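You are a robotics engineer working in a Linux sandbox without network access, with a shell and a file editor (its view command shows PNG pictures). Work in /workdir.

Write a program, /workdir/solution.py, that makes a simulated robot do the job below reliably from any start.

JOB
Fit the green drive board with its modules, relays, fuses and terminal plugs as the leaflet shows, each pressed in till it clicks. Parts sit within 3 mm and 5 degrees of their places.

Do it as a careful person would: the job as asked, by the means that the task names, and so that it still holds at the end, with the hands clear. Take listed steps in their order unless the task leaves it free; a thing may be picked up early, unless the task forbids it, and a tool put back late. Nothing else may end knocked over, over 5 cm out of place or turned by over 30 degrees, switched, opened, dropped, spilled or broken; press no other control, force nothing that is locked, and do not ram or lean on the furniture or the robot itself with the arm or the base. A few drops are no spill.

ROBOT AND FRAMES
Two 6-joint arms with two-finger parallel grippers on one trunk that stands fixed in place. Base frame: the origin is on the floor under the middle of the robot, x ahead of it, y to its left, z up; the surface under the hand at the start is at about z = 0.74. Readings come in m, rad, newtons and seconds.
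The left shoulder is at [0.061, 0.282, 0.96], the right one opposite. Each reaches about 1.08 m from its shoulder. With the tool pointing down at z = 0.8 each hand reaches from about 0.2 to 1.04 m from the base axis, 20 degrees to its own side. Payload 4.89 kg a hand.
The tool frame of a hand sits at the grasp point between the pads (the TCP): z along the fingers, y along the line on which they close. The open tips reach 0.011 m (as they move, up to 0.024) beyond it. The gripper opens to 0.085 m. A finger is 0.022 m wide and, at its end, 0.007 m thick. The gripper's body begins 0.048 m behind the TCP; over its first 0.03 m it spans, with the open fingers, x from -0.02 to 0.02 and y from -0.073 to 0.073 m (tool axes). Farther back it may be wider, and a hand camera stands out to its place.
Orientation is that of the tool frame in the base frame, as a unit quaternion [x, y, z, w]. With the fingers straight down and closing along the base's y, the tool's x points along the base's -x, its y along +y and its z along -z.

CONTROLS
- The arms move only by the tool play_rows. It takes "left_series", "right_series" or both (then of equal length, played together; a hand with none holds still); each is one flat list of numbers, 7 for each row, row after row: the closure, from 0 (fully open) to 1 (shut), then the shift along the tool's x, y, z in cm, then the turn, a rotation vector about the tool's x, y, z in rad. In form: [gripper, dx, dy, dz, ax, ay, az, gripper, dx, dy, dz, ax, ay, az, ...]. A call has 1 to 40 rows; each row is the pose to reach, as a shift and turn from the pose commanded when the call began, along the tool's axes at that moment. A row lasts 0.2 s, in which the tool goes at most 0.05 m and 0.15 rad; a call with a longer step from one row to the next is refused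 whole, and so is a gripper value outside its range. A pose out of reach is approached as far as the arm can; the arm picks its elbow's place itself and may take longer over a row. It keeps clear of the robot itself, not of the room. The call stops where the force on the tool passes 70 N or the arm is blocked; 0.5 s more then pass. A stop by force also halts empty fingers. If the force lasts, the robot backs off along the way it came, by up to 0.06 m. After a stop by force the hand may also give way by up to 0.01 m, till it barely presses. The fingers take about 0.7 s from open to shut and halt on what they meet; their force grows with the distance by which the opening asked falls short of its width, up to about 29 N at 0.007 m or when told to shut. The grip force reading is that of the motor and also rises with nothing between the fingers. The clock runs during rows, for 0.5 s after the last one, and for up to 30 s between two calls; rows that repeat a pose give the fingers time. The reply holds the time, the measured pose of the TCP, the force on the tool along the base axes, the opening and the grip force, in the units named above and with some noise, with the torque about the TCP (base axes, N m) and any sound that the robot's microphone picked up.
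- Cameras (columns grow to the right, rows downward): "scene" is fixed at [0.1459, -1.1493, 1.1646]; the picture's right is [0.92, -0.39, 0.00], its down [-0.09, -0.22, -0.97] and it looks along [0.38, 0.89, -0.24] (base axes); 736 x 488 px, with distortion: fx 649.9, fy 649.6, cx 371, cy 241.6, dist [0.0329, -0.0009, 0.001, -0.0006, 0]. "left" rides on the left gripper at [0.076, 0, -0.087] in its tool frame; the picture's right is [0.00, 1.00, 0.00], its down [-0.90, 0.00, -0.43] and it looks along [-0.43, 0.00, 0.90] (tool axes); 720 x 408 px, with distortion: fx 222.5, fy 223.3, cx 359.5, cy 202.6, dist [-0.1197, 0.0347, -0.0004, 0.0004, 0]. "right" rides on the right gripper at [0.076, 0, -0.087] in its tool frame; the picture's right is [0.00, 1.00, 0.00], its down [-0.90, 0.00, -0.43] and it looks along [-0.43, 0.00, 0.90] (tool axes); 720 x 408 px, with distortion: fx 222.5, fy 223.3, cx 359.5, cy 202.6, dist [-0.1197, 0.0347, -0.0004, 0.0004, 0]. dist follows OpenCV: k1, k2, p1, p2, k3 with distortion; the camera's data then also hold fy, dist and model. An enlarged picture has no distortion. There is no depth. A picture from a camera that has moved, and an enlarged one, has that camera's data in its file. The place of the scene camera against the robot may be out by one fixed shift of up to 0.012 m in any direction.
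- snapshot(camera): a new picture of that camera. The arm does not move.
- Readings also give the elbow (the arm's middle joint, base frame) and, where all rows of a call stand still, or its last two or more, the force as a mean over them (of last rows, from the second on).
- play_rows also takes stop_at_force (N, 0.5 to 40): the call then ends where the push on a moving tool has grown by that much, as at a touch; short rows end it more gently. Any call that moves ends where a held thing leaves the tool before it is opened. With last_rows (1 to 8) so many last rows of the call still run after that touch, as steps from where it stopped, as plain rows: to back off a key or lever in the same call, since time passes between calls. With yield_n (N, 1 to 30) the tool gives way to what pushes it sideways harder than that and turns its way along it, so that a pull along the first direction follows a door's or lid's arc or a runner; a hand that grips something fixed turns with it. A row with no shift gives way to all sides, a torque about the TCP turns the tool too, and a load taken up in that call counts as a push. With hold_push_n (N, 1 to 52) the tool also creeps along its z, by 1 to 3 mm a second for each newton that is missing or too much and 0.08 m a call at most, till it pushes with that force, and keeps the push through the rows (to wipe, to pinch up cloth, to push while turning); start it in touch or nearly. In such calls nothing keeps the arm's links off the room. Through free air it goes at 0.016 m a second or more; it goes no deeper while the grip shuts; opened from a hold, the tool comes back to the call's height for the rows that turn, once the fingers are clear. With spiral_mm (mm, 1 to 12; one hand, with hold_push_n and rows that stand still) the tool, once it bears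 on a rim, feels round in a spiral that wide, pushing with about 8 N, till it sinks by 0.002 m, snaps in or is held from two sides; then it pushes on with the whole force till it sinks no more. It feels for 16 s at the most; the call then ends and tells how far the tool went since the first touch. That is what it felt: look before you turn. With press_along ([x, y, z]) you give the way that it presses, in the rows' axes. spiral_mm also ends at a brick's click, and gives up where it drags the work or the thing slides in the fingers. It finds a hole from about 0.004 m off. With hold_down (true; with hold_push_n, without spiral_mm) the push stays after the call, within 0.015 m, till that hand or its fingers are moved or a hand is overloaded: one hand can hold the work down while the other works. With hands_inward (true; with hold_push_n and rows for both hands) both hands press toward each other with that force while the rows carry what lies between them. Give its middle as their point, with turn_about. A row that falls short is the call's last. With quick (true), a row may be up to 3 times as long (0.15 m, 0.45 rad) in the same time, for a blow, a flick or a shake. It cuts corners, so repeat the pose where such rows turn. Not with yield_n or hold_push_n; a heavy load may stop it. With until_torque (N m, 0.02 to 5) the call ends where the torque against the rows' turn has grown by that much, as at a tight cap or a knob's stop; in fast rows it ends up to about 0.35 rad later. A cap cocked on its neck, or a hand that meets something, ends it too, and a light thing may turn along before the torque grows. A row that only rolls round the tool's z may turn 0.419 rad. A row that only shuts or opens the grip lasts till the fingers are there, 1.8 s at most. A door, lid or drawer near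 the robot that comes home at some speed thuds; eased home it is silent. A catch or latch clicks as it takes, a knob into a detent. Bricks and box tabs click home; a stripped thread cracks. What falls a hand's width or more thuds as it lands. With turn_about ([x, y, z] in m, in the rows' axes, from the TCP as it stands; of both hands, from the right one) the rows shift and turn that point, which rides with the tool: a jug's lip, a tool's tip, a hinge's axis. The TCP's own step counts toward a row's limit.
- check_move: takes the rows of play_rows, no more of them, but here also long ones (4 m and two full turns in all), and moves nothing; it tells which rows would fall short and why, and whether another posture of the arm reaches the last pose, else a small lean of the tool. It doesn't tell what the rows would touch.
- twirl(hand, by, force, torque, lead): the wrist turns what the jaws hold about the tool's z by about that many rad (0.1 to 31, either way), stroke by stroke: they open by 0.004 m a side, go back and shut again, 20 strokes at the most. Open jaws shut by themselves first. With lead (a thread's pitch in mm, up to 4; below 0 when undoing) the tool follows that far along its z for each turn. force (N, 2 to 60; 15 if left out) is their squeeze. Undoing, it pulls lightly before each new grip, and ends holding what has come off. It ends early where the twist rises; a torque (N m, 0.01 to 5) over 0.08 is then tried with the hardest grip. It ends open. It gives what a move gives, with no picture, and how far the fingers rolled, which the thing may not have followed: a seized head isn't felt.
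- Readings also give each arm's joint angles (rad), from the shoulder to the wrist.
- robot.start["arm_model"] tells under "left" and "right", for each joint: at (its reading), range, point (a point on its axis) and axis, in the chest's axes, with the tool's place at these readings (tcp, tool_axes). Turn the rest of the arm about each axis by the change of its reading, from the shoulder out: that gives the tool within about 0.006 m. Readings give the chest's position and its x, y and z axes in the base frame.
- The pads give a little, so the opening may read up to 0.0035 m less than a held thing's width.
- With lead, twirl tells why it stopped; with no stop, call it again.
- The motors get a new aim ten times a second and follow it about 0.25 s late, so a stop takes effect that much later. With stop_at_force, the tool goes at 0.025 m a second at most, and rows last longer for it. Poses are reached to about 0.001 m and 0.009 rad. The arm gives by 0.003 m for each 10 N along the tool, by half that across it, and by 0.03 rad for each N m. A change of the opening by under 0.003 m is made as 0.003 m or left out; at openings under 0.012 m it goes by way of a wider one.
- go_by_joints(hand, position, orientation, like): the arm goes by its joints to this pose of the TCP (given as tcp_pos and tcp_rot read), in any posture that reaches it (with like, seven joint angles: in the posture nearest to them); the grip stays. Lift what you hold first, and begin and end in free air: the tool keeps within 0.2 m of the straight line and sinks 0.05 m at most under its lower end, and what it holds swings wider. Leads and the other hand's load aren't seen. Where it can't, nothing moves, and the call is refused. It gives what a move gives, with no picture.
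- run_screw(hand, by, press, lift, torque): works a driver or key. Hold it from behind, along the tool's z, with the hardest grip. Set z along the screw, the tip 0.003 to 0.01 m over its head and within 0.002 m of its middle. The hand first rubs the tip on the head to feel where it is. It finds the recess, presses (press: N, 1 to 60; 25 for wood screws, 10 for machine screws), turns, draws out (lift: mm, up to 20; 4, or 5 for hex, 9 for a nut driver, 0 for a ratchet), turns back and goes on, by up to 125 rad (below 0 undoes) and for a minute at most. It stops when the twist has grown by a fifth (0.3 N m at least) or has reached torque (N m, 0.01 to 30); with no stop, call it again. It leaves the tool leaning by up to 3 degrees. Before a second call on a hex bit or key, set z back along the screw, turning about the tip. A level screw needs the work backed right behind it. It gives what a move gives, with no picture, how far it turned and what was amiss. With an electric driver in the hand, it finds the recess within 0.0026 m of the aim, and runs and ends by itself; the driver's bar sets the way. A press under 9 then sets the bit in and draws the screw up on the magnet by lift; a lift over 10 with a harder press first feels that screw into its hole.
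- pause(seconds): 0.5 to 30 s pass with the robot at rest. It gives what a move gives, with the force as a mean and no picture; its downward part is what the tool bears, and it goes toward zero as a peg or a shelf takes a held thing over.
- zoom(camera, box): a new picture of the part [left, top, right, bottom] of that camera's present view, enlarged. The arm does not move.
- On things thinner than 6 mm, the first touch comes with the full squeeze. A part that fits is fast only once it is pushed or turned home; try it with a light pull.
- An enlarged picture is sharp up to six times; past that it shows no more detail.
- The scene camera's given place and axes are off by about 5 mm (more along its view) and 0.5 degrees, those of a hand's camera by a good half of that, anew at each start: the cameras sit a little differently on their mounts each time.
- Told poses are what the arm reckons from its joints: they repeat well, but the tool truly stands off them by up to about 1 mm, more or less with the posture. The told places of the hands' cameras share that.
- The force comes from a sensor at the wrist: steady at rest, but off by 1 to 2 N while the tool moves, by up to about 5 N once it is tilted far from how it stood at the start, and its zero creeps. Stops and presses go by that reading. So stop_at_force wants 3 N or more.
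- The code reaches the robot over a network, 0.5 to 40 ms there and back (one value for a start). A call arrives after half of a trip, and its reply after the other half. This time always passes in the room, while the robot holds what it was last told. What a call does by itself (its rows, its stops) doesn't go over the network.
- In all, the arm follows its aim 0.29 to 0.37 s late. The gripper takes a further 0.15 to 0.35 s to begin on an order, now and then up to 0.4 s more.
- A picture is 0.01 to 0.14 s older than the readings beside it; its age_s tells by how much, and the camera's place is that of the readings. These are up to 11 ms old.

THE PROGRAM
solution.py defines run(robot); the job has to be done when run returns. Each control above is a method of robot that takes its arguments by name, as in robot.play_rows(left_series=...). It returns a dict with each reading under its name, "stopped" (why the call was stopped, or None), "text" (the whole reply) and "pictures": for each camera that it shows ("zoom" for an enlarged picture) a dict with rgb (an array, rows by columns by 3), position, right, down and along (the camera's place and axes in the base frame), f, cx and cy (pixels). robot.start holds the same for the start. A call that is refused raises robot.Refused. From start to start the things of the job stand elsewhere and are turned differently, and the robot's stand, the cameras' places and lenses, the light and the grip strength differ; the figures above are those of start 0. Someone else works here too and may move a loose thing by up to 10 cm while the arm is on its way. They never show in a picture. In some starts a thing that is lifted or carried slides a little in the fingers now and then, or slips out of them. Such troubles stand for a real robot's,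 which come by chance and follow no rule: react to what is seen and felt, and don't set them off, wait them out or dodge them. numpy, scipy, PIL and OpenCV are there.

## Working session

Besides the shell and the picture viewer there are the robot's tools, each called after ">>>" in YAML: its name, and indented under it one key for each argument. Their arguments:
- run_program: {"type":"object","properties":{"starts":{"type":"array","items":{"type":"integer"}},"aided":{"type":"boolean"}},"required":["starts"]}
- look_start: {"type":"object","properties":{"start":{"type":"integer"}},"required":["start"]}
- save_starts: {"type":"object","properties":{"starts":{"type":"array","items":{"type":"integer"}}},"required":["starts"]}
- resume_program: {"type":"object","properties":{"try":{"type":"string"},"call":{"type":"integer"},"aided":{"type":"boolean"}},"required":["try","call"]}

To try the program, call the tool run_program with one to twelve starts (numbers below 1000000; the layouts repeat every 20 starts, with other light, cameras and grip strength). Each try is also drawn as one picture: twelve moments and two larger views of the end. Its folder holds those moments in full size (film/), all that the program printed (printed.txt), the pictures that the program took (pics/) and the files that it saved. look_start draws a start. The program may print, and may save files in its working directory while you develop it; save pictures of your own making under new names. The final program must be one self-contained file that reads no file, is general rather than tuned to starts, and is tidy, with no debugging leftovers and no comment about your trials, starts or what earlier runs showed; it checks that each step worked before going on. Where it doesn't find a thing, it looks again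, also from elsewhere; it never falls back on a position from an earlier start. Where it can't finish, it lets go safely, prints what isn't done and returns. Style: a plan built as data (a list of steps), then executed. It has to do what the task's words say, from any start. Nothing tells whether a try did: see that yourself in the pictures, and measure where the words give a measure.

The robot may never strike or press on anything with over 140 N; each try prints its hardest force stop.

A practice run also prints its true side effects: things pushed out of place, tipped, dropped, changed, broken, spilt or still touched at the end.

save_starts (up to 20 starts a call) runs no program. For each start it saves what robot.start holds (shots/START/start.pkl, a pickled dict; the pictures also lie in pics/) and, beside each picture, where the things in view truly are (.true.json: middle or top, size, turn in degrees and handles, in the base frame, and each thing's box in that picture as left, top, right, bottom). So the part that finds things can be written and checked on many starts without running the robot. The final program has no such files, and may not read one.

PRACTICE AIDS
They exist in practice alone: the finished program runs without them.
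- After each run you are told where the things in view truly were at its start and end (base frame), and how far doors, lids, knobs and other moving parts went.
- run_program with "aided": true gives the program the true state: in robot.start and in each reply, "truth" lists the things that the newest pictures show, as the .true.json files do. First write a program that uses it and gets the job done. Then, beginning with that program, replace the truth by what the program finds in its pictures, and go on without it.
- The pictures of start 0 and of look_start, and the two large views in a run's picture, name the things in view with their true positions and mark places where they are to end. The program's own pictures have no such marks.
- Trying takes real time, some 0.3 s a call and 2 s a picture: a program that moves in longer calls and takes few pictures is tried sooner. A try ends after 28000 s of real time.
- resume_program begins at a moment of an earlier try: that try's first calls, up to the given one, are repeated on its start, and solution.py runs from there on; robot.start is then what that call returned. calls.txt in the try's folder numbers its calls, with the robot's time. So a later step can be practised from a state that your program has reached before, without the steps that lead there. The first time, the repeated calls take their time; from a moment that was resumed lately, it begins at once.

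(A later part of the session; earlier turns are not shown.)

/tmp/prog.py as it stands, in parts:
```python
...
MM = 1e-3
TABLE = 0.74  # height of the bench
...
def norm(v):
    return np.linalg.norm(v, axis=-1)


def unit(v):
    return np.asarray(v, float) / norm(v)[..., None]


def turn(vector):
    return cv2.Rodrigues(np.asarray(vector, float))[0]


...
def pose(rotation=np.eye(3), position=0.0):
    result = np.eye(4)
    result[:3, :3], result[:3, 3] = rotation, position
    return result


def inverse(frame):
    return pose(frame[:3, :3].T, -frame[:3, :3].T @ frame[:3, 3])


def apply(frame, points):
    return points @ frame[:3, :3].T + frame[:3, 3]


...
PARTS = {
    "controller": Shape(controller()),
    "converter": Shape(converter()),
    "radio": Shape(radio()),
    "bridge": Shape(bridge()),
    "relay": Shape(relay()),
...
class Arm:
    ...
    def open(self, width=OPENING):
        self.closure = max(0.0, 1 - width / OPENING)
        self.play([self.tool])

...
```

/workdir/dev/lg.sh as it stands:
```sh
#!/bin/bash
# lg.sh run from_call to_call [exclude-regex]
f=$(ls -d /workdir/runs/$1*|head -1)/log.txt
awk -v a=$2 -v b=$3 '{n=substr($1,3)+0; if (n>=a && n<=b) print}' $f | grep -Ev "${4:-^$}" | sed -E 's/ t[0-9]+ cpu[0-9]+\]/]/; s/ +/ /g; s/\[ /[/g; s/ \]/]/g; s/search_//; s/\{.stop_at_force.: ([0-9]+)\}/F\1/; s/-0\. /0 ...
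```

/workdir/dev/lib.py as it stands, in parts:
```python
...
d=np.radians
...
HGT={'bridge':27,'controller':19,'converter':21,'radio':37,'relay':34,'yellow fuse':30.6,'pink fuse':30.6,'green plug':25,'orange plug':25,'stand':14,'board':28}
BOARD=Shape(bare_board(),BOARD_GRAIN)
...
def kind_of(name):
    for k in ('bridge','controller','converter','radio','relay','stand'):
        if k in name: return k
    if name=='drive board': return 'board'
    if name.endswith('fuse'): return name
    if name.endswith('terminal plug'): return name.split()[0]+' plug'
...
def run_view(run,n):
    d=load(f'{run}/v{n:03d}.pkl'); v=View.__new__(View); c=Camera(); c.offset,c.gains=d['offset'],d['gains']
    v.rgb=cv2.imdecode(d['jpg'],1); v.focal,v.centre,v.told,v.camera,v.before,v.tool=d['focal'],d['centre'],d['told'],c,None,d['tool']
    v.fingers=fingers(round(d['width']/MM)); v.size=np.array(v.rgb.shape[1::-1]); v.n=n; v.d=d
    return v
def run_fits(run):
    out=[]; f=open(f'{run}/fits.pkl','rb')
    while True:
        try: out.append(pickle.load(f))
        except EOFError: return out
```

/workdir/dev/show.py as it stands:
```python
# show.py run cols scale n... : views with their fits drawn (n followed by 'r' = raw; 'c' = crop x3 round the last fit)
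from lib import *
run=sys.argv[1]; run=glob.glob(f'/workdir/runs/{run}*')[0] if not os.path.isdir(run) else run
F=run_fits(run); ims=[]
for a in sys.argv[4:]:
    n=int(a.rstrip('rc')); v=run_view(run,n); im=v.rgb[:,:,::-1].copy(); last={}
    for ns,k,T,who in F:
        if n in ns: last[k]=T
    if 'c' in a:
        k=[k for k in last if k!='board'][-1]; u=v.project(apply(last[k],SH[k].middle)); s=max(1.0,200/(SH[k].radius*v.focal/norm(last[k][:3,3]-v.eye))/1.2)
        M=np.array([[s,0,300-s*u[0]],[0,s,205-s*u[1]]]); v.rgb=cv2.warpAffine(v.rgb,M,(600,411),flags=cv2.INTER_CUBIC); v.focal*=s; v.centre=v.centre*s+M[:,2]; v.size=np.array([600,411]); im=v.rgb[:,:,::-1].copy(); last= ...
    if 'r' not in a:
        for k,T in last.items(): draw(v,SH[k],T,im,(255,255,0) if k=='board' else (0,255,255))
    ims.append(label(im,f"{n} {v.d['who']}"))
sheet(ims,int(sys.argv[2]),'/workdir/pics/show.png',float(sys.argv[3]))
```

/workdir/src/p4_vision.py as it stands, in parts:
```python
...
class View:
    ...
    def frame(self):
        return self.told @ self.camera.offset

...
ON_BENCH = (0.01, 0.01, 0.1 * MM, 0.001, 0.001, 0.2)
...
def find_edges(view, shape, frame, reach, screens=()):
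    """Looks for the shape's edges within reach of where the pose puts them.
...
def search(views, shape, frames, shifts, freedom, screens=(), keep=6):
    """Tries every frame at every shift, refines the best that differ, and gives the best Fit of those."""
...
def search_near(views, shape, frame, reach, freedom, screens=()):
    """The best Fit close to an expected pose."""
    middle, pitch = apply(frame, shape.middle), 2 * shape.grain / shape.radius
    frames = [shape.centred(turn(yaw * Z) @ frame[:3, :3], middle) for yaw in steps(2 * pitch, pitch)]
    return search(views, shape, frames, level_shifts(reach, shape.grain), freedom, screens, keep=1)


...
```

View /workdir/runs/016_start0/film.png

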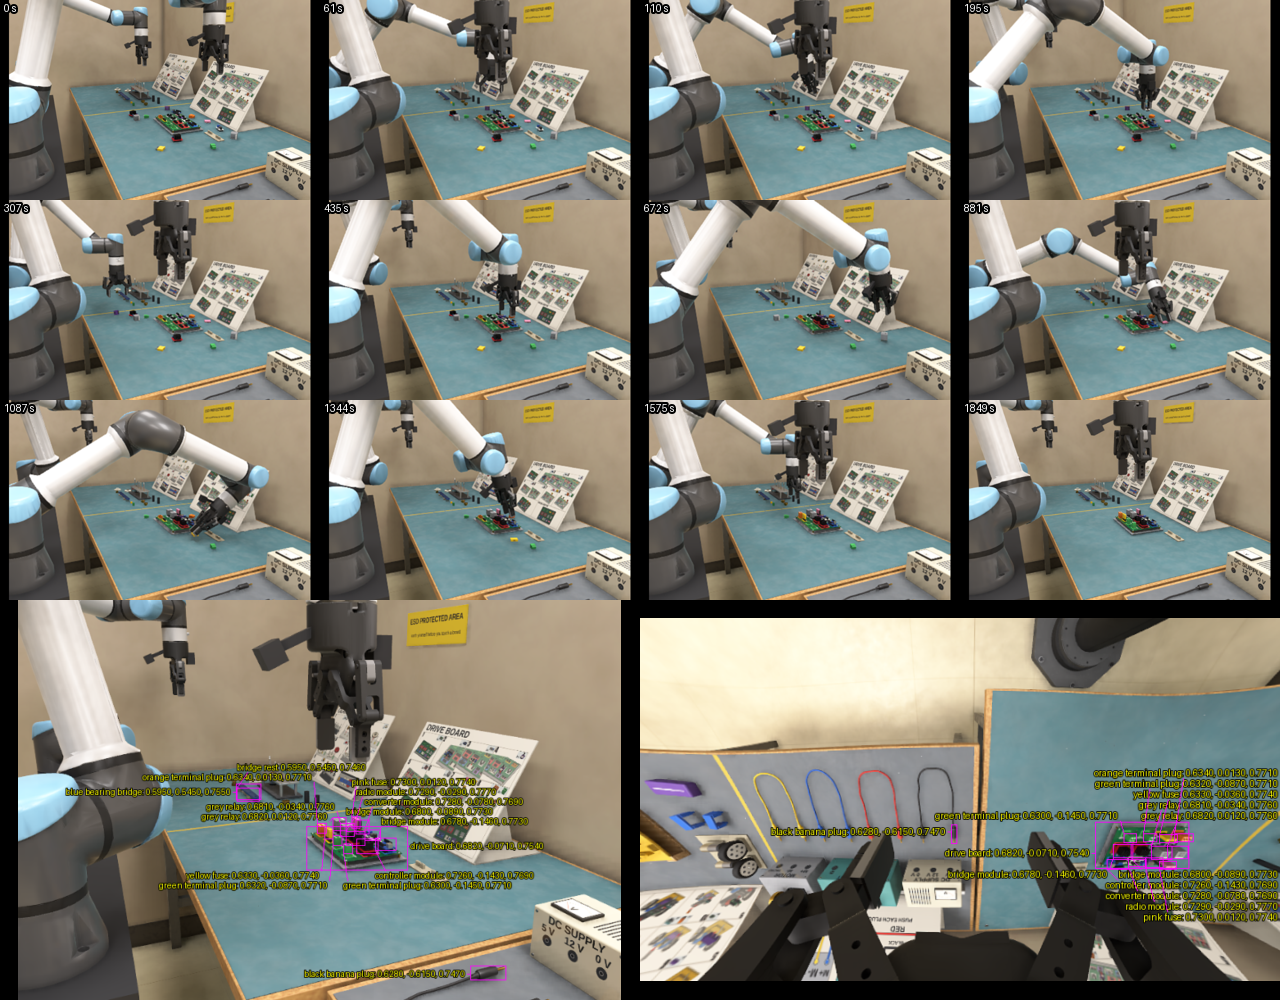

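```bash
cd /workdir && cat > dev/sm.py <<'E'
# sm.py run... : one line per carry
from lib import *
import re
for pat in sys.argv[1:]:
  for run in sorted(glob.glob(f'/workdir/runs/{pat}')):
    print('==',run[14:]); line=''
    for l in open(run+'/log.txt'):
        m=re.match(r'\[c(\d+) v(\d+) t\d+ cpu\d+\]\s*(.*)',l)
        if not m: print(l.rstrip()); continue
        c,v,t=m.groups()
        if t.startswith('find ') and 'RAISED' not in t:
            if line: print(line)
            k=re.match(r'find (.*) p=\[(.*?)\] up=\[(.*?)\]',t); line=f"c{c} v{v} {k[1][:7]} up{float(k[3].split()[2]):.1f}"
        elif t.startswith('first_move'): line+=' '+('NONE' if 'None' in t else t.split()[1][0]+'>'+t.split()[3])
        elif t.startswith('move_from_hand'): line+=' REPLAN>'+(t.split()[3] if 'None' not in t else 'NONE')
        elif t.startswith('hold'): line+=' e'+re.search(r' e0?\.?(\d+)',t)[1]
        elif t.startswith('measure_hold moved'):
            a,b=[np.array(x.split(),float) for x in re.findall(r'\[(.*?)\]',t)]
            if norm(a)>1 or norm(b)>2: line+=f"({' '.join('%.1f'%x for x in a)}|{' '.join('%.0f'%x for x in b)})"
        elif t.startswith('press '): line+=' P:'+t.split(' =====')[0].split()[-1]
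        elif t.startswith('set_down') and 'RAISED' not in t: line+='' if 'True' in t else ' MISS'
        elif 'RAISED' in t: line+=f" [{t.split()[0]} c{c}: {' '.join(t.split()[3:])[:32]}]"
        elif 'heard' in t: line+=' *'+re.search(r'heard: (\w+)',t)[1]
        elif "'stop_at_force': 8" in t: line+=' GUARDED'
    print(line)
E
python3 dev/sm.py '016_*'
```

```text
== 016_start0
c47 v18 control up1.0 l>board e83 *snap P:True
c75 v25 convert up1.0 r>board e84 *snap P:True
c103 v32 radio up-0.3 l>bench e78 REPLAN>bench e75 REPLAN>bench e66 REPLAN>bench e68 REPLAN>bench e70 REPLAN>bench [bring c126: there is no room to set the part]
c137 v45 radio up-0.3 l>bench e77 REPLAN>bench e80 REPLAN>bench e58
c164 v54 radio up1.0 l>board e44 *snap P:True
c193 v61 bridge up1.0 r>board e76(-0.1 -0.0 3.9|0 0 -0) *snap P:True
c219 v68 bridge up1.0 l>board e76 *snap P:True
c251 v75 relay up0.0 r>bench e71
c271 v80 relay up0.0 r>bench e87
c292 v85 relay up1.0 r>board e61 *snap P:True
c318 v92 relay up-0.0 r>bench e64
c338 v97 relay up1.0 r>board e75 *snap P:True
c363 v104 pink fu up0.0 r>bench e74
c383 v109 pink fu up0.0 l>fuse e69(-1.5 -0.1 1.3|-0 -0 -0)
c408 v114 pink fu up1.0 r>board e74 *snap P:True
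c434 v121 yellow  up0.0 r>fuse e63
c455 v126 yellow  up-0.2 r>bench e81 [lower c467: the part slipped out of the fing]
c478 v133 yellow  up0.0 r>fuse e50 MISS e56 MISS e53 MISS e70
c519 v144 yellow  up1.0 r>board [bring c528: the part slipped out of the fing]
c539 v149 yellow  up0.0 l>fuse [bring c550: the part slipped out of the fing]
c563 v154 yellow  up0.1 r>fuse e64(0.0 0.1 -0.1|-0 12 0) REPLAN>bench e91
c587 v161 yellow  up0.0 r>bench e80
c607 v166 yellow  up0.0 r>fuse e63
c628 v171 yellow  up1.0 r>board e73 *snap P:True
c653 v178 orange  up0.0 r>bench e65
c673 v183 orange  up-0.0 r>bench e88
c693 v188 orange  up1.0 r>board e71 *snap P:True
c719 v195 green p up-0.0 r>bench e77
c743 v200 green p up1.0 l>board e69 *snap P:True
c770 v207 green p up-0.0 r>bench e58
c791 v212 green p up1.0 r>board [bring c799: the part slipped out of the fing]
c814 v217 green p up1.0 r>board e74 *snap P:True
== 016_start1
 [inspect c47: no loose part of its shape is th]
c51 v20 control up1.0 l>board e78 *snap P:True
c77 v27 convert up1.0 l>board e77 *snap P:True
c103 v34 radio up-0.3 l>bench e78
c123 v39 radio up0.6 l>bench e72
c143 v44 radio up1.0 l>board e85 *snap P:True
c169 v51 bridge up1.0 l>board e72 *snap P:True
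c196 v58 bridge up1.0 r>board e79 *snap P:True
c222 v65 relay up-0.0 r>bench e70
c242 v70 relay up-0.0 r>bench e65(-0.6 -0.2 1.9|-0 0 -0)
c262 v75 relay up1.0 r>board e75 *snap P:True [inspect c290: no loose part of its shape is th] [inspect c294: no loose part of its shape is th] [inspect c299: no loose part of its shape is th]
c305 v88 relay up0.0 l>bench e65
c326 v93 relay up1.0 l>board e67 *snap P:True
c354 v100 pink fu up0.0 r>fuse e74(-0.1 0.2 -0.1|0 -6 0) REPLAN>bench e56
c378 v107 pink fu up0.0 r>bench e85
c398 v112 pink fu up0.0 r>fuse e65(0.1 -0.0 0.0|-0 -6 0) MISS e51 MISS e51
c433 v121 pink fu up1.0 r>board e58 P:None e66 *snap P:True
c466 v130 yellow  up0.0 r>fuse e64(-0.1 -0.2 -0.1|-0 -5 -0) MISS e51 MISS e52
c501 v139 yellow  up1.0 r>board e70 P:None e60 *snap P:True
c536 v148 orange  up-0.0 l>bench e60
c556 v153 orange  up1.0 l>board e83 *snap P:True [inspect c582: no loose part of its shape is th]
c587 v162 green p up-0.0 r>bench e59
c608 v167 green p up1.0 l>board e80 *snap P:True
c636 v174 green p up-0.0 l>bench e55
c656 v179 green p up1.0 l>board e53 *snap P:True
== 016_start2
c47 v18 control up1.0 l>board [pick c53: the part slipped out of the fing]
c60 v21 control up1.0 l>board e80 *snap P:True
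c85 v28 convert up1.0 l>board e82 *snap P:True
c111 v35 radio up-0.3 l>bench e78
c131 v40 radio up0.6 l>bench e84
c151 v45 radio up1.0 l>board e69 *snap P:True
c176 v52 bridge up1.0 l>board e81(0.3 -0.0 2.2|0 0 -0) *snap P:True
c204 v59 bridge up1.0 r>board e74(-0.1 0.1 6.0|-0 0 0) *snap P:True
c233 v66 relay up0.0 r>bench e70
c254 v71 relay up1.0 r>board e71 *snap P:True
c282 v78 relay up-0.0 r>bench e77
c306 v83 relay up1.0 l>board e67 *snap P:True
c332 v90 pink fu up0.0 r>bench e72
c352 v95 pink fu up0.0 r>fuse e51
c375 v100 pink fu up1.0 r>board e58 *snap P:True
c400 v107 yellow  up0.0 r>fuse e55 [inspect c423: no loose part of its shape is th] [inspect c425: nothing of its colour is there] [inspect c427: nothing of its colour is there] [inspect c432: no loose part of its shape is th]
c459 v126 yellow  up1.0 r>board e81 *snap P:True
c486 v133 orange  up-0.0 l>bench e68
c507 v138 orange  up1.0 l>board e82 *snap P:True [inspect c534: no loose part of its shape is th]
c539 v147 green p up-0.0 l>bench e79
c559 v152 green p up-0.0 l>bench e80
c579 v157 green p up1.0 l>board e70 *snap P:True [inspect c604: no loose part of its shape is th] [inspect c608: no loose part of its shape is th] [inspect c610: nothing of its colour is there] [inspect c614: no loose part of its shape is th] [inspect c618: no loose part of its shape is th] [inspect c620: nothing of its colour is there]
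c649 v182 green p up-0.0 l>bench e68
c673 v187 green p up1.0 r>board e73 *snap P:True
== 016_start3
c47 v18 control up1.0 l>board e68 *snap P:True
c77 v25 convert up1.0 r>board e74 *snap P:True
c103 v32 radio up-0.3 l>bench e82
c123 v37 radio up0.6 r>bench e77
c147 v42 radio up1.0 l>board e78 *snap P:True
c174 v49 bridge up1.0 l>board e77 *snap P:True [inspect c202: no loose part of its shape is th] [inspect c204: nothing of its colour is there] [inspect c210: no loose part of its shape is th]
c241 v69 bridge up1.0 r>board e77 *snap P:True
c269 v76 relay up-0.0 r>bench e68 [inspect c289: no loose part of its shape is th]
c293 v83 relay up-0.0 r>bench e72
c314 v88 relay up1.0 l>board e85 *snap P:True [inspect c342: no loose part of its shape is th] [inspect c347: no loose part of its shape is th] [inspect c351: no loose part of its shape is th] [inspect c356: no loose part of its shape is th] [inspect c360: no loose part of its shape is th]
c389 v113 relay up1.0 l>board e74 *snap P:True
c417 v120 pink fu up0.0 r>bench e73
c437 v125 pink fu up-0.1 r>fuse e67
c458 v130 pink fu up-0.2 r>bench e82
c479 v135 pink fu up0.0 r>fuse e63 MISS e72
c506 v142 pink fu up1.0 r>board e66 *snap P:True
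c531 v149 yellow  up0.0 r>fuse e64
c553 v154 yellow  up1.0 r>board e70 *snap P:True
c578 v161 orange  up-0.1 r>bench e57
c599 v166 orange  up1.0 r>board e81 *snap P:True
c624 v173 green p up0.0 r>bench e56(-3.0 -0.2 2.6|0 -0 -0)
c646 v178 green p up1.0 r>board e53 *snap P:True
c672 v185 green p up0.0 r>bench e50(-1.7 -0.3 1.2|0 0 -0)
c693 v190 green p up1.0 r>board e70 *snap P:True
```

```bash
cd /workdir && W=170 dev/lg.sh 016_start1 284 305 'rows|track'; echo; W=170 dev/lg.sh 016_start2 418 434 'rows|track'; echo;  W=170 dev/lg.sh 016_start2 600 621 'rows|track'; echo; W=170 dev/lg.sh 016_start3 198 211 'rows|track'; echo;  W=170 dev/lg.sh 016_start3 338 361 'rows|track'
```

```text
[c288 v81] inspect near [81] relay s1049 c0.87 e0.63 p=[610.9 294.2 753] up=[1 0 0] yaw=16
[c290 v82] inspect near [81, 82] relay s2177 c0.71 e0.39 p=[611.6 293.9 753] up=[1 0 -0] yaw=173
[c290 v82] inspect bench [81, 82] relay s2207 c0.72 e0.39 p=[611.7 293.9 753] up=[1 0 -0] yaw=-175
[c290 v82] inspect anyhow [81, 82] relay s2204 c0.68 e0.60 p=[610.8 295.2 756.4] up=[1 0 -0.08] yaw=-111
[c290 v82] inspect RAISED Unseen no loose part of its shape is there
[c292 v83] inspect near [83] relay s-1137 c-1.00 e0.00 p=[475.7 23.9 753] up=[-1 0 -0] yaw=149
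[c292 v83] sightings bench [83] relay s45 c0.14 e0.27 p=[579.8 -124.1 753] up=[0 1 0] yaw=13
[c292 v83] sightings bench [83] relay s397 c0.29 e0.37 p=[653.1 126.4 753] up=[0 -1 -0] yaw=91
[c292 v83] sightings bench [83] relay s338 c0.35 e0.27 p=[635.3 33.3 753] up=[0 -1 0] yaw=177
[c294 v84] inspect near [83, 84] relay s451 c0.29 e0.19 p=[653 129.1 753] up=[0 -1 -0] yaw=91
[c294 v84] inspect bench [83, 84] relay s579 c0.31 e0.30 p=[631.9 128.6 774.1] up=[0 -0.01 -1] yaw=179
[c294 v84] inspect anyhow [83, 84] relay s785 c0.40 e0.30 p=[652 131.5 757.9] up=[0.75 -0.45 -0.49] yaw=127
[c294 v84] inspect RAISED Unseen no loose part of its shape is there
[c297 v85] inspect near [85] relay s-1119 c-1.00 e0.00 p=[696.2 -119.8 753] up=[0 -1 0] yaw=106
[c297 v85] sightings bench [85] relay s46 c0.03 e0.31 p=[665.4 -183 740] up=[0 0 1] yaw=-19
[c297 v85] sightings bench [85] relay s474 c0.42 e0.35 p=[634.6 27.8 753] up=[0 1 -0] yaw=1
[c297 v85] sightings bench [85] relay s131 c0.12 e0.47 p=[563.2 -152.8 753] up=[0 1 -0] yaw=115
[c299 v86] inspect near [85, 86] relay s367 c-0.03 e0.25 p=[635.2 31.6 753] up=[0 1 -0] yaw=-1
[c299 v86] inspect bench [85, 86] relay s446 c0.28 e0.25 p=[653.7 20.3 753] up=[0 1 0] yaw=-88
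[c299 v86] inspect anyhow [85, 86] relay s723 c0.35 e0.33 p=[654.2 16.3 749.7] up=[0.35 0.93 0.12] yaw=-88
[c299 v86] inspect RAISED Unseen no loose part of its shape is there
[c303 v87] inspect near [87] relay s-1091 c-1.00 e0.00 p=[572 153.3 774.1] up=[0 -0.01 -1] yaw=-15
[c303 v87] sightings bench [87] relay s1276 c0.92 e0.63 p=[611.7 295.5 753] up=[1 0 0] yaw=154
[c303 v87] sightings bench [87] relay s73 c0.03 e0.46 p=[751.8 -143.1 740] up=[0 0 1] yaw=-2
[c303 v87] sightings bench [87] relay s425 c0.38 e0.32 p=[631.8 115.6 753] up=[1 0 -0] yaw=107
[c305 v88] inspect near [87, 88] relay s2124 c0.65 e0.44 p=[612.1 295.2 753] up=[1 0 0] yaw=150
[c305 v88] inspect bench [87, 88] relay s2147 c0.69 e0.43 p=[611.7 294.3 753] up=[1 0 -0] yaw=-174
[c305 v88] inspect anyhow [87, 88] relay s2610 c0.70 e0.66 p=[611.2 294.7 754.3] up=[1 -0.02 0] yaw=152
[c305 v88] find relay p=[611.2 294.7 753.2] up=[1 -0.02 0] yaw=152
[c305 v88] first_move left -> bench p=[605 310 740] up=[0 0 1] yaw=100 | w26.0 gap12.0 tip[-2.1 0 19.1] z[-0.71 0 -0.71]

[c421 v111] inspect near [111] yellow fuse s457 c0.98 e0.80 p=[707.2 -135.2 744.5] up=[0 0 1] yaw=91
[c423 v112] inspect near [111, 112] yellow fuse s1100 c0.93 e0.26 p=[708.4 -135.1 744.5] up=[0 0 1] yaw=91
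[c423 v112] inspect bench [111, 112] yellow fuse s503 c0.69 e0.21 p=[710.8 -151.6 753.7] up=[1 0 0.03] yaw=-83
[c423 v112] inspect anyhow [111, 112] yellow fuse s1187 c0.84 e0.46 p=[705.6 -133.8 748.1] up=[0.03 0.05 1] yaw=91
[c423 v112] inspect RAISED Unseen no loose part of its shape is there
[c425 v113] inspect near [113] yellow fuse s-1047 c-1.00 e0.00 p=[462.5 -23.1 743.6] up=[0 1 0.03] yaw=-47
[c425 v113] inspect RAISED Unseen nothing of its colour is there
[c427 v114] inspect near [114] yellow fuse s-422 c-1.00 e0.00 p=[474.9 -20 753.7] up=[-1 0 0.03] yaw=-141
[c427 v114] inspect RAISED Unseen nothing of its colour is there
[c430 v115] inspect near [115] yellow fuse s-86 c-0.05 e0.22 p=[512.5 238.5 770.6] up=[0 0 -1] yaw=84
[c430 v115] sightings bench [115] yellow fuse s-2 c0.15 e0.20 p=[603.9 427.2 743.6] up=[0 1 0.03] yaw=48
[c430 v115] sightings bench [115] yellow fuse s181 c0.77 e0.56 p=[553.3 516.2 753.7] up=[-1 0 0.03] yaw=-103
[c430 v115] sightings bench [115] yellow fuse s-28 c0.05 e0.22 p=[632.4 496.5 743.6] up=[0 -1 0.03] yaw=154
[c432 v116] inspect near [115, 116] yellow fuse s-183 c-0.35 e0.16 p=[550.3 509.4 753.7] up=[-1 0 0.03] yaw=-97
[c432 v116] inspect bench [115, 116] yellow fuse s-152 c-0.19 e0.18 p=[550.1 474.2 753.7] up=[-1 0 0.03] yaw=96
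[c432 v116] inspect anyhow [115, 116] yellow fuse s52 c-0.11 e0.14 p=[558.1 512.8 736.1] up=[0.7 -0.4 0.59] yaw=104
[c432 v116] inspect RAISED Unseen no loose part of its shape is there

[c602 v163] inspect near [163] green plug s8 c-0.00 e0.32 p=[689.7 151.1 748.6] up=[-1 0 -0] yaw=165
[c602 v163] sightings bench [163] green plug s151 c0.29 e0.29 p=[560.4 55.9 748.6] up=[-1 0 -0] yaw=-130
[c604 v164] inspect near [163, 164] green plug s-58 c-0.02 e0.00 p=[560.6 53.3 748.6] up=[-1 0 -0] yaw=-135
[c604 v164] inspect bench [163, 164] green plug s156 c0.23 e0.21 p=[565.4 77.4 740] up=[0 0 1] yaw=-79
[c604 v164] inspect anyhow [163, 164] green plug s400 c0.36 e0.31 p=[573 87.6 749.8] up=[-0.07 0.69 0.72] yaw=-0
[c604 v164] inspect RAISED Unseen no loose part of its shape is there
[c606 v165] inspect near [165] green plug s45 c0.02 e0.71 p=[696.7 -52.8 747.5] up=[0 1 -0] yaw=-90
[c606 v165] sightings bench [165] green plug s410 c0.62 e0.39 p=[669.9 147.1 748.6] up=[1 0 -0] yaw=17
[c608 v166] inspect near [165, 166] green plug s0 c0.00 e0.00 p=[669.6 141.4 748.6] up=[1 0 -0] yaw=26
[c608 v166] inspect bench [165, 166] green plug s0 c0.00 e0.00 p=[688.7 142.8 748.6] up=[1 0 0] yaw=16
[c608 v166] inspect anyhow [165, 166] green plug s384 c0.81 e0.22 p=[682.5 140 766.9] up=[0.48 0.85 -0.22] yaw=-68
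[c608 v166] inspect RAISED Unseen no loose part of its shape is there
[c610 v167] inspect near [167] green plug s-198 c0.00 e0.08 p=[932.5 250.2 740] up=[0 0 1] yaw=-90
[c610 v167] inspect RAISED Unseen nothing of its colour is there
[c612 v168] inspect near [168] green plug s62 c-0.01 e0.62 p=[564.4 154.3 747.5] up=[0 -1 -0] yaw=179
[c612 v168] sightings bench [168] green plug s404 c0.87 e0.31 p=[684.4 101.3 747.5] up=[0 -1 0] yaw=-29
[c612 v168] sightings bench [168] green plug s432 c0.80 e0.30 p=[689.9 152.4 748.6] up=[-1 0 0] yaw=-91
[c612 v168] sightings bench [168] green plug s365 c0.67 e0.32 p=[684.8 46.2 747.5] up=[0 -1 0] yaw=179
[c614 v169] inspect near [168, 169] green plug s33 c-0.02 e0.40 p=[691.4 151.5 748.6] up=[-1 0 0] yaw=-100
[c614 v169] inspect bench [168, 169] green plug s42 c0.01 e0.36 p=[684.9 126.8 748.6] up=[-1 0 -0] yaw=-102
[c614 v169] inspect anyhow [168, 169] green plug s32 c0.04 e0.09 p=[696.1 123.7 756.5] up=[0.74 -0.54 -0.4] yaw=122
[c614 v169] inspect RAISED Unseen no loose part of its shape is there
[c616 v170] inspect near [170] green plug s36 c0.02 e0.48 p=[688.9 -61.6 747.5] up=[0 1 -0] yaw=-172
[c616 v170] sightings bench [170] green plug s436 c0.63 e0.39 p=[696.5 149.8 748.6] up=[1 0 -0] yaw=160
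[c616 v170] sightings bench [170] green plug s571 c0.82 e0.44 p=[671.4 146.2 748.6] up=[-1 0 0] yaw=-148
[c618 v171] inspect near [170, 171] green plug s-32 c-0.00 e0.00 p=[671 145.2 748.6] up=[-1 0 0] yaw=-129
[c618 v171] inspect bench [170, 171] green plug s0 c0.00 e0.00 p=[669.6 140 748.6] up=[1 0 0] yaw=16
[c618 v171] inspect anyhow [170, 171] green plug s696 c0.72 e0.34 p=[666.6 125.5 763.5] up=[0.98 0.08 -0.16] yaw=-180
[c618 v171] inspect RAISED Unseen no loose part of its shape is there
[c620 v172] inspect near [172] green plug s-82 c-0.05 e0.20 p=[544.5 432.7 765.6] up=[0 0 -1] yaw=-84
[c620 v172] sightings bench [172] green plug s-101 c-0.10 e0.20 p=[545.7 432.6 765.6] up=[0 0 -1] yaw=17
[c620 v172] inspect RAISED Unseen nothing of its colour is there

[c200 v55] inspect near [55] bridge s40 c0.11 e0.26 p=[609.1 -464.7 761.7] up=[-0.93 0 -0.36] yaw=-165
[c200 v55] sightings bench [55] bridge s1823 c0.70 e0.57 p=[618.8 -464.4 740] up=[0 0 1] yaw=-170
[c200 v55] sightings bench [55] bridge s184 c0.13 e0.55 p=[740.6 -155.3 752.3] up=[0 -0.9 0.43] yaw=-31
[c200 v55] sightings bench [55] bridge s-203 c-0.01 e0.21 p=[716 -389.4 761.6] up=[0 0.86 -0.51] yaw=-90
[c202 v56] inspect near [55, 56] bridge s3399 c0.56 e0.36 p=[619.5 -464 740.1] up=[0 0 1] yaw=-170
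[c202 v56] inspect bench [55, 56] bridge s3230 c0.56 e0.42 p=[619.4 -464.2 740] up=[0 0 1] yaw=-170
[c202 v56] inspect anyhow [55, 56] bridge s2342 c0.48 e0.30 p=[618.2 -460.3 741] up=[0 -0.25 0.97] yaw=-164
[c202 v56] inspect RAISED Unseen no loose part of its shape is there
[c204 v57] inspect near [57] bridge s-2121 c-1.00 e0.00 p=[749 31.4 761.6] up=[0 0.86 -0.51] yaw=-158
[c204 v57] sightings bench [57] bridge s-194 c0.03 e0.16 p=[977.8 66.5 761.6] up=[0 0.86 -0.51] yaw=99
[c204 v57] inspect RAISED Unseen nothing of its colour is there
[c208 v58] inspect near [58] bridge s-248 c-0.02 e0.22 p=[628.2 618.9 761.6] up=[0 0.86 -0.51] yaw=-59
[c208 v58] sightings bench [58] bridge s367 c0.48 e0.20 p=[697.8 670.7 767] up=[0 0 -1] yaw=67
[c208 v58] sightings bench [58] bridge s93 c-0.02 e0.34 p=[573.7 691.2 761.8] up=[-0.93 0 -0.36] yaw=96
[c208 v58] sightings bench [58] bridge s-69 c-0.02 e0.25 p=[636.6 618.5 761.8] up=[-0.93 0 -0.36] yaw=37
[c210 v59] inspect near [58, 59] bridge s268 c0.46 e0.08 p=[696.6 675.8 767] up=[0 0 -1] yaw=55
[c210 v59] inspect bench [58, 59] bridge s704 c0.46 e0.14 p=[694.1 676.9 767] up=[0 0 -1] yaw=152
[c210 v59] inspect anyhow [58, 59] bridge s1267 c0.54 e0.20 p=[693.2 677.9 748.4] up=[0.3 -0.47 -0.83] yaw=-69
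[c210 v59] inspect RAISED Unseen no loose part of its shape is there

[c340 v94] inspect near [94] relay s-108 c0.15 e0.03 p=[700.9 376.2 753] up=[0 -1 -0] yaw=164
[c340 v94] sightings bench [94] relay s-453 c-0.37 e0.22 p=[688.7 283.7 753] up=[0 1 0] yaw=7
[c340 v94] sightings bench [94] relay s-467 c-0.37 e0.22 p=[700.2 208.5 774.1] up=[0 -0.01 -1] yaw=-160
[c340 v94] sightings bench [94] relay s150 c0.33 e0.39 p=[845.3 554.4 753] up=[1 0 -0] yaw=-76
[c342 v95] inspect near [94, 95] relay s219 c0.21 e0.03 p=[842.9 559.6 753] up=[1 0 -0] yaw=-99
[c342 v95] inspect bench [94, 95] relay s325 c0.23 e0.21 p=[863.1 541.8 753] up=[0 1 -0] yaw=-93
[c342 v95] inspect anyhow [94, 95] relay s599 c0.38 e0.27 p=[848.8 524.9 737.5] up=[-0.06 0.47 0.88] yaw=-88
[c342 v95] inspect RAISED Unseen no loose part of its shape is there
[c345 v96] inspect near [96] relay s-1137 c-1.00 e0.00 p=[605.5 -463.5 753] up=[0 -1 0] yaw=-90
[c345 v96] sightings bench [96] relay s166 c0.47 e0.37 p=[672.3 -192.6 740] up=[0 0 1] yaw=13
[c345 v96] sightings bench [96] relay s-142 c-0.05 e0.21 p=[706 -409.8 753] up=[1 0 0] yaw=-178
[c345 v96] sightings bench [96] relay s-200 c-0.08 e0.19 p=[727.6 -340.1 753] up=[0 1 0] yaw=-90
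[c347 v97] inspect near [96, 97] relay s413 c0.30 e0.12 p=[672.6 -194.6 740] up=[0 0 1] yaw=24
[c347 v97] inspect bench [96, 97] relay s443 c0.37 e0.07 p=[676.6 -167.3 753] up=[0 1 0] yaw=-2
[c347 v97] inspect anyhow [96, 97] relay s723 c0.43 e0.27 p=[672.5 -171.9 763.2] up=[-0.59 0.68 -0.43] yaw=33
[c347 v97] inspect RAISED Unseen no loose part of its shape is there
[c349 v98] inspect near [98] relay s158 c0.08 e0.43 p=[369.2 -253 740] up=[0 0 1] yaw=-16
[c349 v98] sightings bench [98] relay s193 c0.14 e0.37 p=[369.4 -251.5 774.1] up=[0 -0.01 -1] yaw=-105
[c349 v98] sightings bench [98] relay s556 c0.44 e0.37 p=[486.8 -208 753] up=[0 1 -0] yaw=12
[c349 v98] sightings bench [98] relay s268 c0.30 e0.22 p=[464.9 -125.2 740] up=[0 0 1] yaw=-168
[c351 v99] inspect near [98, 99] relay s532 c0.30 e0.16 p=[487 -208.3 753] up=[0 1 -0] yaw=11
[c351 v99] inspect bench [98, 99] relay s638 c0.37 e0.18 p=[512.4 -226.6 753] up=[0 1 0] yaw=-86
[c351 v99] inspect anyhow [98, 99] relay s736 c0.55 e0.24 p=[510.1 -220 754.4] up=[0.59 0.69 -0.42] yaw=-98
[c351 v99] inspect RAISED Unseen no loose part of its shape is there
[c354 v100] inspect near [100] relay s27 c0.05 e0.27 p=[559.6 666.5 753] up=[0 -1 -0] yaw=-29
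[c354 v100] sightings bench [100] relay s24 c0.05 e0.26 p=[576.3 690.5 753] up=[1 0 0] yaw=-37
[c354 v100] sightings bench [100] relay s425 c0.42 e0.26 p=[705.9 372.7 753] up=[1 0 0] yaw=-71
[c354 v100] sightings bench [100] relay s21 c0.03 e0.29 p=[642.9 637 753] up=[1 0 -0] yaw=-120
[c356 v101] inspect near [100, 101] relay s-273 c-0.30 e0.06 p=[697.1 376.1 753] up=[1 0 0] yaw=-90
[c356 v101] inspect bench [100, 101] relay s259 c0.15 e0.05 p=[702.8 375.6 753] up=[-1 0 -0] yaw=-138
[c356 v101] inspect anyhow [100, 101] relay s677 c0.37 e0.14 p=[691.3 381.7 734.7] up=[-0.75 -0.22 0.63] yaw=78
[c356 v101] inspect RAISED Unseen no loose part of its shape is there
[c358 v102] inspect near [102] relay s-412 c-0.37 e0.18 p=[692.1 277.9 774.1] up=[0 -0.01 -1] yaw=-32
[c358 v102] sightings bench [102] relay s-351 c-0.37 e0.24 p=[689.4 277.4 774.1] up=[0 -0.01 -1] yaw=15
[c358 v102] sightings bench [102] relay s-455 c-0.35 e0.20 p=[699.9 212 774.1] up=[0 -0.01 -1] yaw=-178
[c358 v102] sightings bench [102] relay s461 c0.47 e0.25 p=[940.5 244.9 753] up=[0 1 -0] yaw=-91
[c360 v103] inspect near [102, 103] relay s267 c0.14 e0.06 p=[936.2 248.8 753] up=[0 1 -0] yaw=-86
[c360 v103] inspect bench [102, 103] relay s286 c0.13 e0.03 p=[940.2 247 753] up=[0 1 -0] yaw=-88
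[c360 v103] inspect anyhow [102, 103] relay s617 c0.19 e0.14 p=[926.3 261.4 737.3] up=[0.51 0.57 0.65] yaw=-7
[c360 v103] inspect RAISED Unseen no loose part of its shape is there
```

```bash
cd /workdir/dev && grep -h "calibrate [lr]" ../runs/016_start*/log.txt | cut -d']' -f2- ; cat > t_pairs.py <<'E'
from lib import *
for run in sorted(glob.glob('/workdir/runs/'+sys.argv[1])):
    F=run_fits(run); done=set(); rows=[]
    for ns,k,T,w in F:
        if w=='inspect' and len(ns)==2 and tuple(ns) not in done:
            done.add(tuple(ns)); vs=[run_view(run,n) for n in ns]; sh=PARTS[k]
            fs=[search_near([v],sh,T,0.004,ON_BENCH) for v in vs]
            if min(f.edges for f in fs)<0.45: continue
            a,b=[apply(f.frame,sh.middle) for f in fs]; s=vs[1].eye-b; s[2]=0; s=unit(s); dd=(b-a)*1e3
            ts=[np.array(t['centre']) for t in vs[0].d['truth'] if kind_of(t['name'])==k]; c=[apply(f.frame,Z*HGT[k]*5e-4) for f in fs]
            t=min(ts,key=lambda t:norm(t-c[0])) if ts else c[0]*np.nan
            rows.append((vs[0].d['side'],dd@s,dd@np.cross(Z,s),*((c[0]-t)[:2]*1e3),*((c[1]-t)[:2]*1e3)))
            if norm(dd)>1.3: print(run[-6:],ns,k,vs[0].d['side'],(a*1e3).round(),'2nd-1st toward eye %.1f side %.1f'%rows[-1][1:3],np.round(rows[-1][3:],1),'e',[round(float(f.edges),2) for f in fs])
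    for side in ('left','right'):
        r=np.array([x[1:] for x in rows if x[0]==side]); print('   ',side,len(r),'mean',np.nanmean(r,0).round(2),'sd',np.nanstd(r,0).round(2))
E
python3 t_pairs.py '016_start[01]' & python3 t_pairs.py '016_start[23]' > /tmp/o2; wait; cat /tmp/o2
```

```text
 calibrate right [-0.278 -0.88  -0.123] [2.001 0.78  5.903]
 calibrate left [ 2.067 -1.208 -0.096] [ 8.182 -2.031  0.394]
 calibrate right [ 3.776 -0.368 -2.113] [-1.425  1.751 -6.42 ]
 calibrate left [ 1.29  -2.122  2.667] [-6.825  1.719  2.623]
 calibrate right [1.027 3.027 4.618] [-1.582  0.556  2.884]
 calibrate left [ 1.334 -1.499 -3.05 ] [-0.283 -4.01  -0.019]
 calibrate right [ 0.792 -1.986 -1.528] [0.58  6.652 1.259]
 calibrate left [2.098 0.715 1.352] [-3.9   -5.224  8.201]
start0 [125, 126] yellow fuse right [ 779. -234.  744.] 2nd-1st toward eye -2.5 side 2.3 [ 0.   0.6 -1.3 -2.5] e [0.51, 0.57]
start0 [143, 144] yellow fuse right [ 760. -234.  760.] 2nd-1st toward eye -1.1 side -1.1 [ 0.5 -0.3 -0.1  1.1] e [0.76, 0.69]
    left 7 mean [-0.69 -0.13  0.09  0.5   0.57  0.34] sd [0.2  0.34 0.3  0.27 0.28 0.48]
    right 23 mean [-0.9  -0.12 -0.37  0.04  0.08  0.31] sd [0.39 0.6  0.35 0.32 0.53 0.81]
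start1 [87, 88] relay left [605. 280. 753.] 2nd-1st toward eye -1.5 side 0.5 [ 0.1  0.8  0.2 -0.8] e [0.63, 0.75]
start1 [99, 100] pink fuse right [ 583. -144.  744.] 2nd-1st toward eye -1.2 side -0.6 [-0.5 -0.  -0.6  1.3] e [0.65, 0.83]
start1 [161, 162] green plug right [ 701. -299.  748.] 2nd-1st toward eye -1.5 side -1.0 [-0.6 -1.   0.3  0.5] e [0.59, 0.81]
    left 12 mean [-0.57 -0.05 -0.11  0.28  0.32  0.1 ] sd [0.53 0.28 0.34 0.51 0.24 0.62]
    right 11 mean [-0.87 -0.24 -0.81  0.47 -0.24  1.04] sd [0.26 0.35 0.34 0.6  0.49 0.39]
start2 [99, 100] pink fuse right [ 709. -135.  760.] 2nd-1st toward eye -2.2 side -0.8 [-0.4 -1.2  2.  -1.1] e [0.7, 0.52]
start2 [144, 145] green plug right [ 523. -161.  748.] 2nd-1st toward eye -1.4 side -0.1 [-0.3 -0.3  0.1  1. ] e [0.52, 0.77]
start2 [181, 182] green plug right [ 524. -162.  748.] 2nd-1st toward eye -1.4 side -0.2 [-0.2 -0.4  0.1  0.9] e [0.51, 0.78]
    left 13 mean [-0.37 -0.17  0.17  0.32  0.47  0.43] sd [0.23 0.2  0.35 0.4  0.48 0.44]
    right 11 mean [-0.98 -0.36 -0.53 -0.36  0.19  0.18] sd [0.51 0.19 0.3  0.4  0.67 0.65]
start3 [119, 120] pink fuse right [ 756. -139.  744.] 2nd-1st toward eye -1.4 side 0.0 [0.3 0.1 0.8 1.4] e [0.6, 0.84]
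start3 [129, 130] pink fuse right [ 729. -335.  744.] 2nd-1st toward eye -2.8 side 2.0 [ 1.1 -0.6  0.1 -3.9] e [0.5, 0.52]
start3 [134, 135] pink fuse right [ 619. -305.  744.] 2nd-1st toward eye -0.4 side 1.5 [ 0.3 -0.5 -0.7 -1.6] e [0.64, 0.49]
start3 [153, 154] yellow fuse right [ 711. -394.  760.] 2nd-1st toward eye -1.5 side 0.0 [ 0.6 -0.2  2.   0.2] e [0.76, 0.46]
    left 6 mean [-0.69 -0.09 -0.2  -0.96  0.15 -1.5 ] sd [0.26 0.1  0.23 0.29 0.17 0.48]
    right 18 mean [-0.87  0.23  0.19 -0.11  0.59 -0.28] sd [0.61 0.61 0.43 0.42 0.59 1.17]
```

```bash
cd /workdir/dev && python3 - <<'E'
import re,glob,numpy as np,collections
D=collections.defaultdict(list)
for f in sorted(glob.glob('/workdir/runs/016_*/log.txt')):
    last=None
    for l in open(f):
        if 'snap' in l: last=float(re.search(r'\} \[(.*?)\]',l)[1].split()[2])
        if '] press' in l and 'True' in l: D[l.split('press ')[1].split(' True')[0]].append(round(last-float(l.split('[')[-1].strip(' ]\n').split()[2]),1))
for k,v in D.items(): print(k,v)
E
cat > t_deck.py <<'E'
# joint estimate of camera offsets, deck height and board scale from calibration views + two-view part fits
from lib import *
for run in sorted(glob.glob('/workdir/runs/016_*')):
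  F=run_fits(run)
  for side in ('right','left'):
    ns,_,T,_=[f for f in F if f[3]=='calibrate' and run_view(run,f[0][0]).d['side']==side][-1]
    cam=[v for v in (run_view(run,n) for n in range(15,60)) if v.d['side']==side][0].camera
    marks=[]
    for n in ns:
        v=run_view(run,n); v.camera=cam
        P,N,miss,s,c=find_edges(v,BOARD,T,0.7*MM); seen=apply(inverse(v.frame),P+miss[:,None]*N); pl=N@v.frame[:3,:3]
        marks.append((v.told,apply(inverse(T),P),pl,np.sum(seen*pl,1),np.sqrt(s*c/(1+(miss/(0.3*MM))**2))/MM))
    def res(x,free):
        off=pose(turn(x[3:6]),x[:3]); B=pose(turn(x[8]*Z),(x[6],x[7],TABLE)); r=[x[:6]/np.repeat([3*MM,0.005],3),x[9:]*(1-free)*1e6]
        for told,p,pl,d,w in marks:
            q=p*[1+x[9],1+x[9],1]+np.outer(p[:,2]>0.012,Z)*x[10]
            r.append(w*(np.sum(apply(inverse(told@off)@B,q)*pl,1)-d))
        return np.concatenate(r)
    out=[]
    for free in ((0,0),(1,0),(0,1),(1,1)):
        s=least_squares(res,np.r_[np.zeros(6),T[:2,3],atan2(T[1,0],T[0,0]),0,0],x_scale=MM,args=(np.array(free),))
        out.append('z%.1f sc%.2f%% dk%.1f cost%.0f'%(s.x[2]*1e3,s.x[9]*100,s.x[10]*1e3,s.cost))
    print(run[-6:],side,' | '.join(out))
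E
python3 t_deck.py
```

```text
controller module [0.5, 0.3, -0.2, 0.0]
converter module [-0.6, 0.2, -0.9, -0.2]
radio module [-4.8, -0.2, -4.4, -1.1]
bridge module L [-0.7, 0.2, 0.0, -0.5]
bridge module R [0.4, 0.2, 0.5, 0.3]
relay K1 [-0.8, 0.2, -1.2, 0.2]
relay K2 [-0.1, 0.0, -0.1, -0.1]
pink fuse (4 A) [1.9, 0.3, 0.4, -0.4]
yellow fuse (20 A) [-0.2, -0.6, 1.7, -0.3]
orange plug (12 V IN) [-0.2, 0.1, 0.3, -0.4]
green plug (MOTOR L) [-0.4, -0.1, -0.0, -0.9]
green plug (MOTOR R) [-0.2, -0.5, -0.2, -0.0]
start0 right z-0.1 sc-0.00% dk-0.0 cost78 | z0.2 sc-0.15% dk-0.0 cost77 | z-0.1 sc-0.00% dk-0.0 cost78 | z0.3 sc-0.16% dk-0.1 cost77
start0 left z-0.1 sc-0.00% dk-0.0 cost116 | z0.8 sc-0.37% dk-0.0 cost113 | z-0.0 sc-0.00% dk-0.1 cost116 | z1.1 sc-0.45% dk-0.3 cost111
start1 right z-2.1 sc-0.00% dk0.0 cost115 | z-1.4 sc-0.29% dk0.0 cost112 | z-2.2 sc-0.00% dk0.2 cost114 | z-1.6 sc-0.26% dk0.1 cost112
start1 left z2.7 sc-0.00% dk0.0 cost134 | z3.0 sc-0.13% dk0.0 cost134 | z2.6 sc-0.00% dk0.1 cost134 | z2.9 sc-0.12% dk0.1 cost133
start2 right z4.6 sc-0.00% dk-0.0 cost90 | z4.7 sc-0.04% dk-0.0 cost90 | z4.7 sc-0.00% dk-0.1 cost90 | z4.8 sc-0.06% dk-0.1 cost90
start2 left z-3.0 sc-0.00% dk0.0 cost85 | z-2.8 sc-0.11% dk-0.0 cost84 | z-3.1 sc-0.00% dk0.0 cost85 | z-2.8 sc-0.11% dk-0.0 cost84
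start3 right z-1.5 sc-0.00% dk-0.0 cost133 | z-0.8 sc-0.31% dk-0.0 cost130 | z-1.4 sc-0.00% dk-0.2 cost132 | z-0.5 sc-0.37% dk-0.3 cost128
start3 left z1.4 sc-0.00% dk0.0 cost88 | z2.1 sc-0.35% dk-0.0 cost81 | z1.3 sc-0.00% dk0.0 cost88 | z2.2 sc-0.36% dk-0.1 cost81
```

```bash
cd /workdir/dev && cat > t_deck2.py <<'E'
from lib import *
for run in sorted(glob.glob('/workdir/runs/016_*')):
  F=run_fits(run)
  for side in ('right','left'):
    ns,_,T,_=[f for f in F if f[3]=='calibrate' and run_view(run,f[0][0]).d['side']==side][-1]
    cam=[v for v in (run_view(run,n) for n in range(15,60)) if v.d['side']==side][0].camera
    marks=[]
    for n in ns:
        v=run_view(run,n); v.camera=cam
        P,N,miss,s,c=find_edges(v,BOARD,T,0.7*MM); seen=apply(inverse(v.frame),P+miss[:,None]*N); pl=N@v.frame[:3,:3]
        marks.append((v.told,apply(inverse(T),P),pl,np.sum(seen*pl,1),np.sqrt(s*c/(1+(miss/(0.3*MM))**2))/MM))
    def res(x):
        off=pose(turn(x[3:6]),x[:3]); B=pose(turn(x[8]*Z),(x[6],x[7],TABLE)); r=[x[:6]/np.repeat([3*MM,0.005],3),x[9:]/(2*MM)]
        for told,p,pl,d,w in marks:
            q=p.copy(); tray=p[:,2]<0.012; pcb=~tray&((abs(p[:,0])>0.1055)|(abs(p[:,1])>0.0695))
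            q[tray,:2]*=1+x[9]/np.array([0.114,0.078]); q[pcb,:2]*=1+x[10]/np.array([0.106,0.07]); q[tray&(p[:,2]>0.003),2]+=x[11]; q[p[:,2]>0.024,2]+=x[12]
            r.append(w*(np.sum(apply(inverse(told@off)@B,q)*pl,1)-d))
        return np.concatenate(r)
    s=least_squares(res,np.r_[np.zeros(6),T[:2,3],atan2(T[1,0],T[0,0]),0,0,0,0],x_scale=MM)
    print(run[-6:],side,'dz %.1f'%((s.x[2]-cam.offset[2,3])*1e3),'tray,pcb,traytop,socket top',(s.x[9:]*1e3).round(2),'cost %.0f'%s.cost)
E
python3 t_deck2.py; cd ..; W=200 dev/lg.sh 016_start2 47 60 'track'; echo; W=200 dev/lg.sh 016_start0 103 118 'track'; python3 dev/show.py 016_start0 4 0.62 122 123 124 125 126 134 135 136 137 138 139 140
```

```text
start0 right dz 0.2 tray,pcb,traytop,socket top [-0.26 -0.11  0.53 -0.25] cost 74
start0 left dz 0.3 tray,pcb,traytop,socket top [-0.24 -0.19  0.42 -0.42] cost 109
start1 right dz 0.3 tray,pcb,traytop,socket top [-0.14 -0.13 -0.14 -0.36] cost 108
start1 left dz 0.3 tray,pcb,traytop,socket top [-0.1  -0.12 -0.16 -0.46] cost 128
start2 right dz 0.2 tray,pcb,traytop,socket top [-0.26 -0.12  0.51 -0.35] cost 84
start2 left dz 0.2 tray,pcb,traytop,socket top [-0.2  -0.1   0.33 -0.24] cost 81
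start3 right dz 0.4 tray,pcb,traytop,socket top [-0.23 -0.17  0.32 -0.54] cost 122
start3 left dz 0.2 tray,pcb,traytop,socket top [-0.27 -0.12  0.4  -0.18] cost 80
[c47 v18] inspect near [17, 18] controller s3185 c0.51 e0.57 p=[584.8 298 740.1] up=[0 0 1] yaw=-28
[c47 v18] inspect bench [17, 18] controller s3186 c0.50 e0.56 p=[584.9 298 740.1] up=[0 0 1] yaw=-28
[c47 v18] inspect anyhow [17, 18] controller s1549 c0.38 e0.40 p=[583.8 297.2 740.7] up=[-0.01 -0.24 0.97] yaw=-33
[c47 v18] find controller p=[584.8 298 740] up=[0 0 1] yaw=-28
[c47 v18] first_move left -> board p=[-70 -46 18.5] up=[0 0 1] yaw=0 | w24.6 gap12.0 tip[-0.1 0 9.7] z[0 0 -1]
[c50 v19] glance graded [19] s2247 c0.69 e0.84 p=[585.4 297.5 740] up=[0 0 1] yaw=-29
[c52 v19] rows left 16 F5 [585.1 297.9 773.6] [-0.4, 0.3, 0.1] 0.0367 
[c53 v19] pick RAISED Trouble the part slipped out of the fingers
[c58 v20] inspect near [20] controller s-1837 c-0.93 e0.03 p=[592.5 296.4 740] up=[0 0 1] yaw=-44
[c58 v20] sightings bench [20] controller s1668 c0.54 e0.66 p=[632 268 740] up=[0 0 1] yaw=-23
[c60 v21] inspect near [20, 21] controller s3843 c0.54 e0.64 p=[632.1 268.2 740.1] up=[0 0 1] yaw=-23
[c60 v21] inspect bench [20, 21] controller s3840 c0.54 e0.64 p=[632.1 268.2 740.1] up=[0 0 1] yaw=-23
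[c60 v21] find controller p=[632.1 268.2 740] up=[0 0 1] yaw=-23
[c60 v21] first_move left -> board p=[-70 -46 18.5] up=[0 0 1] yaw=0 | w24.6 gap12.0 tip[-0.1 0 9.7] z[0 0 -1]

[c103 v32] inspect near [31, 32] radio s1463 c0.45 e0.56 p=[737.7 159 754] up=[0.96 0 -0.28] yaw=67
[c103 v32] inspect bench [31, 32] radio s1465 c0.45 e0.56 p=[737.6 159 754] up=[0.96 0 -0.28] yaw=67
[c103 v32] inspect anyhow [31, 32] radio s1788 c0.48 e0.64 p=[737.6 159.4 755.4] up=[0.96 0 -0.29] yaw=67
[c103 v32] find radio p=[737.6 159.4 754.2] up=[0.96 0 -0.29] yaw=67
[c103 v32] first_move left -> bench p=[740 145 740] up=[0 0 1] yaw=60 | w28.0 gap12.0 tip[-0.4 0 11.9] z[-0.87 0 -0.5]
[c106 v33] glance graded [33] s681 c0.11 e0.80 p=[737.7 158 754.2] up=[0.96 0 -0.29] yaw=67
[c106 v33] glance near [33] radio s681 c0.11 e0.80 p=[737.7 157.9 754.2] up=[0.96 0 -0.29] yaw=67
[c108 v33] rows left 18 F5 [749.1 184.7 766.3] [1.1, 0.8, -0.8] 0.04 
[c113 v34] hold 34 s900 c0.75 e0.78 p=[739.4 145.2 807.4] up=[0 0 1] yaw=60
[c113 v34] measure_hold moved [-0.19 0.28 -0.1] rot [0 -0.2 -0.1]
[c114 v35] move_from_hand left -> bench p=[725 130 740] up=[0 0 1] yaw=120 | w28.0 gap0.0 tip[-0.7 -0.3 12.4] z[-0.87 0 -0.5]
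[c116 v36] hold 36 s904 c0.75 e0.75 p=[724.7 130.4 808.3] up=[0.01 0 1] yaw=120
[c116 v36] measure_hold moved [-0.34 -0.17 -0.17] rot [0 -0.3 -0.1]
[c117 v37] move_from_hand left -> bench p=[605 220 740] up=[0 0 1] yaw=40 | w28.0 gap0.0 tip[-1.1 -0.1 12.6] z[-0.87 0 -0.49]
```

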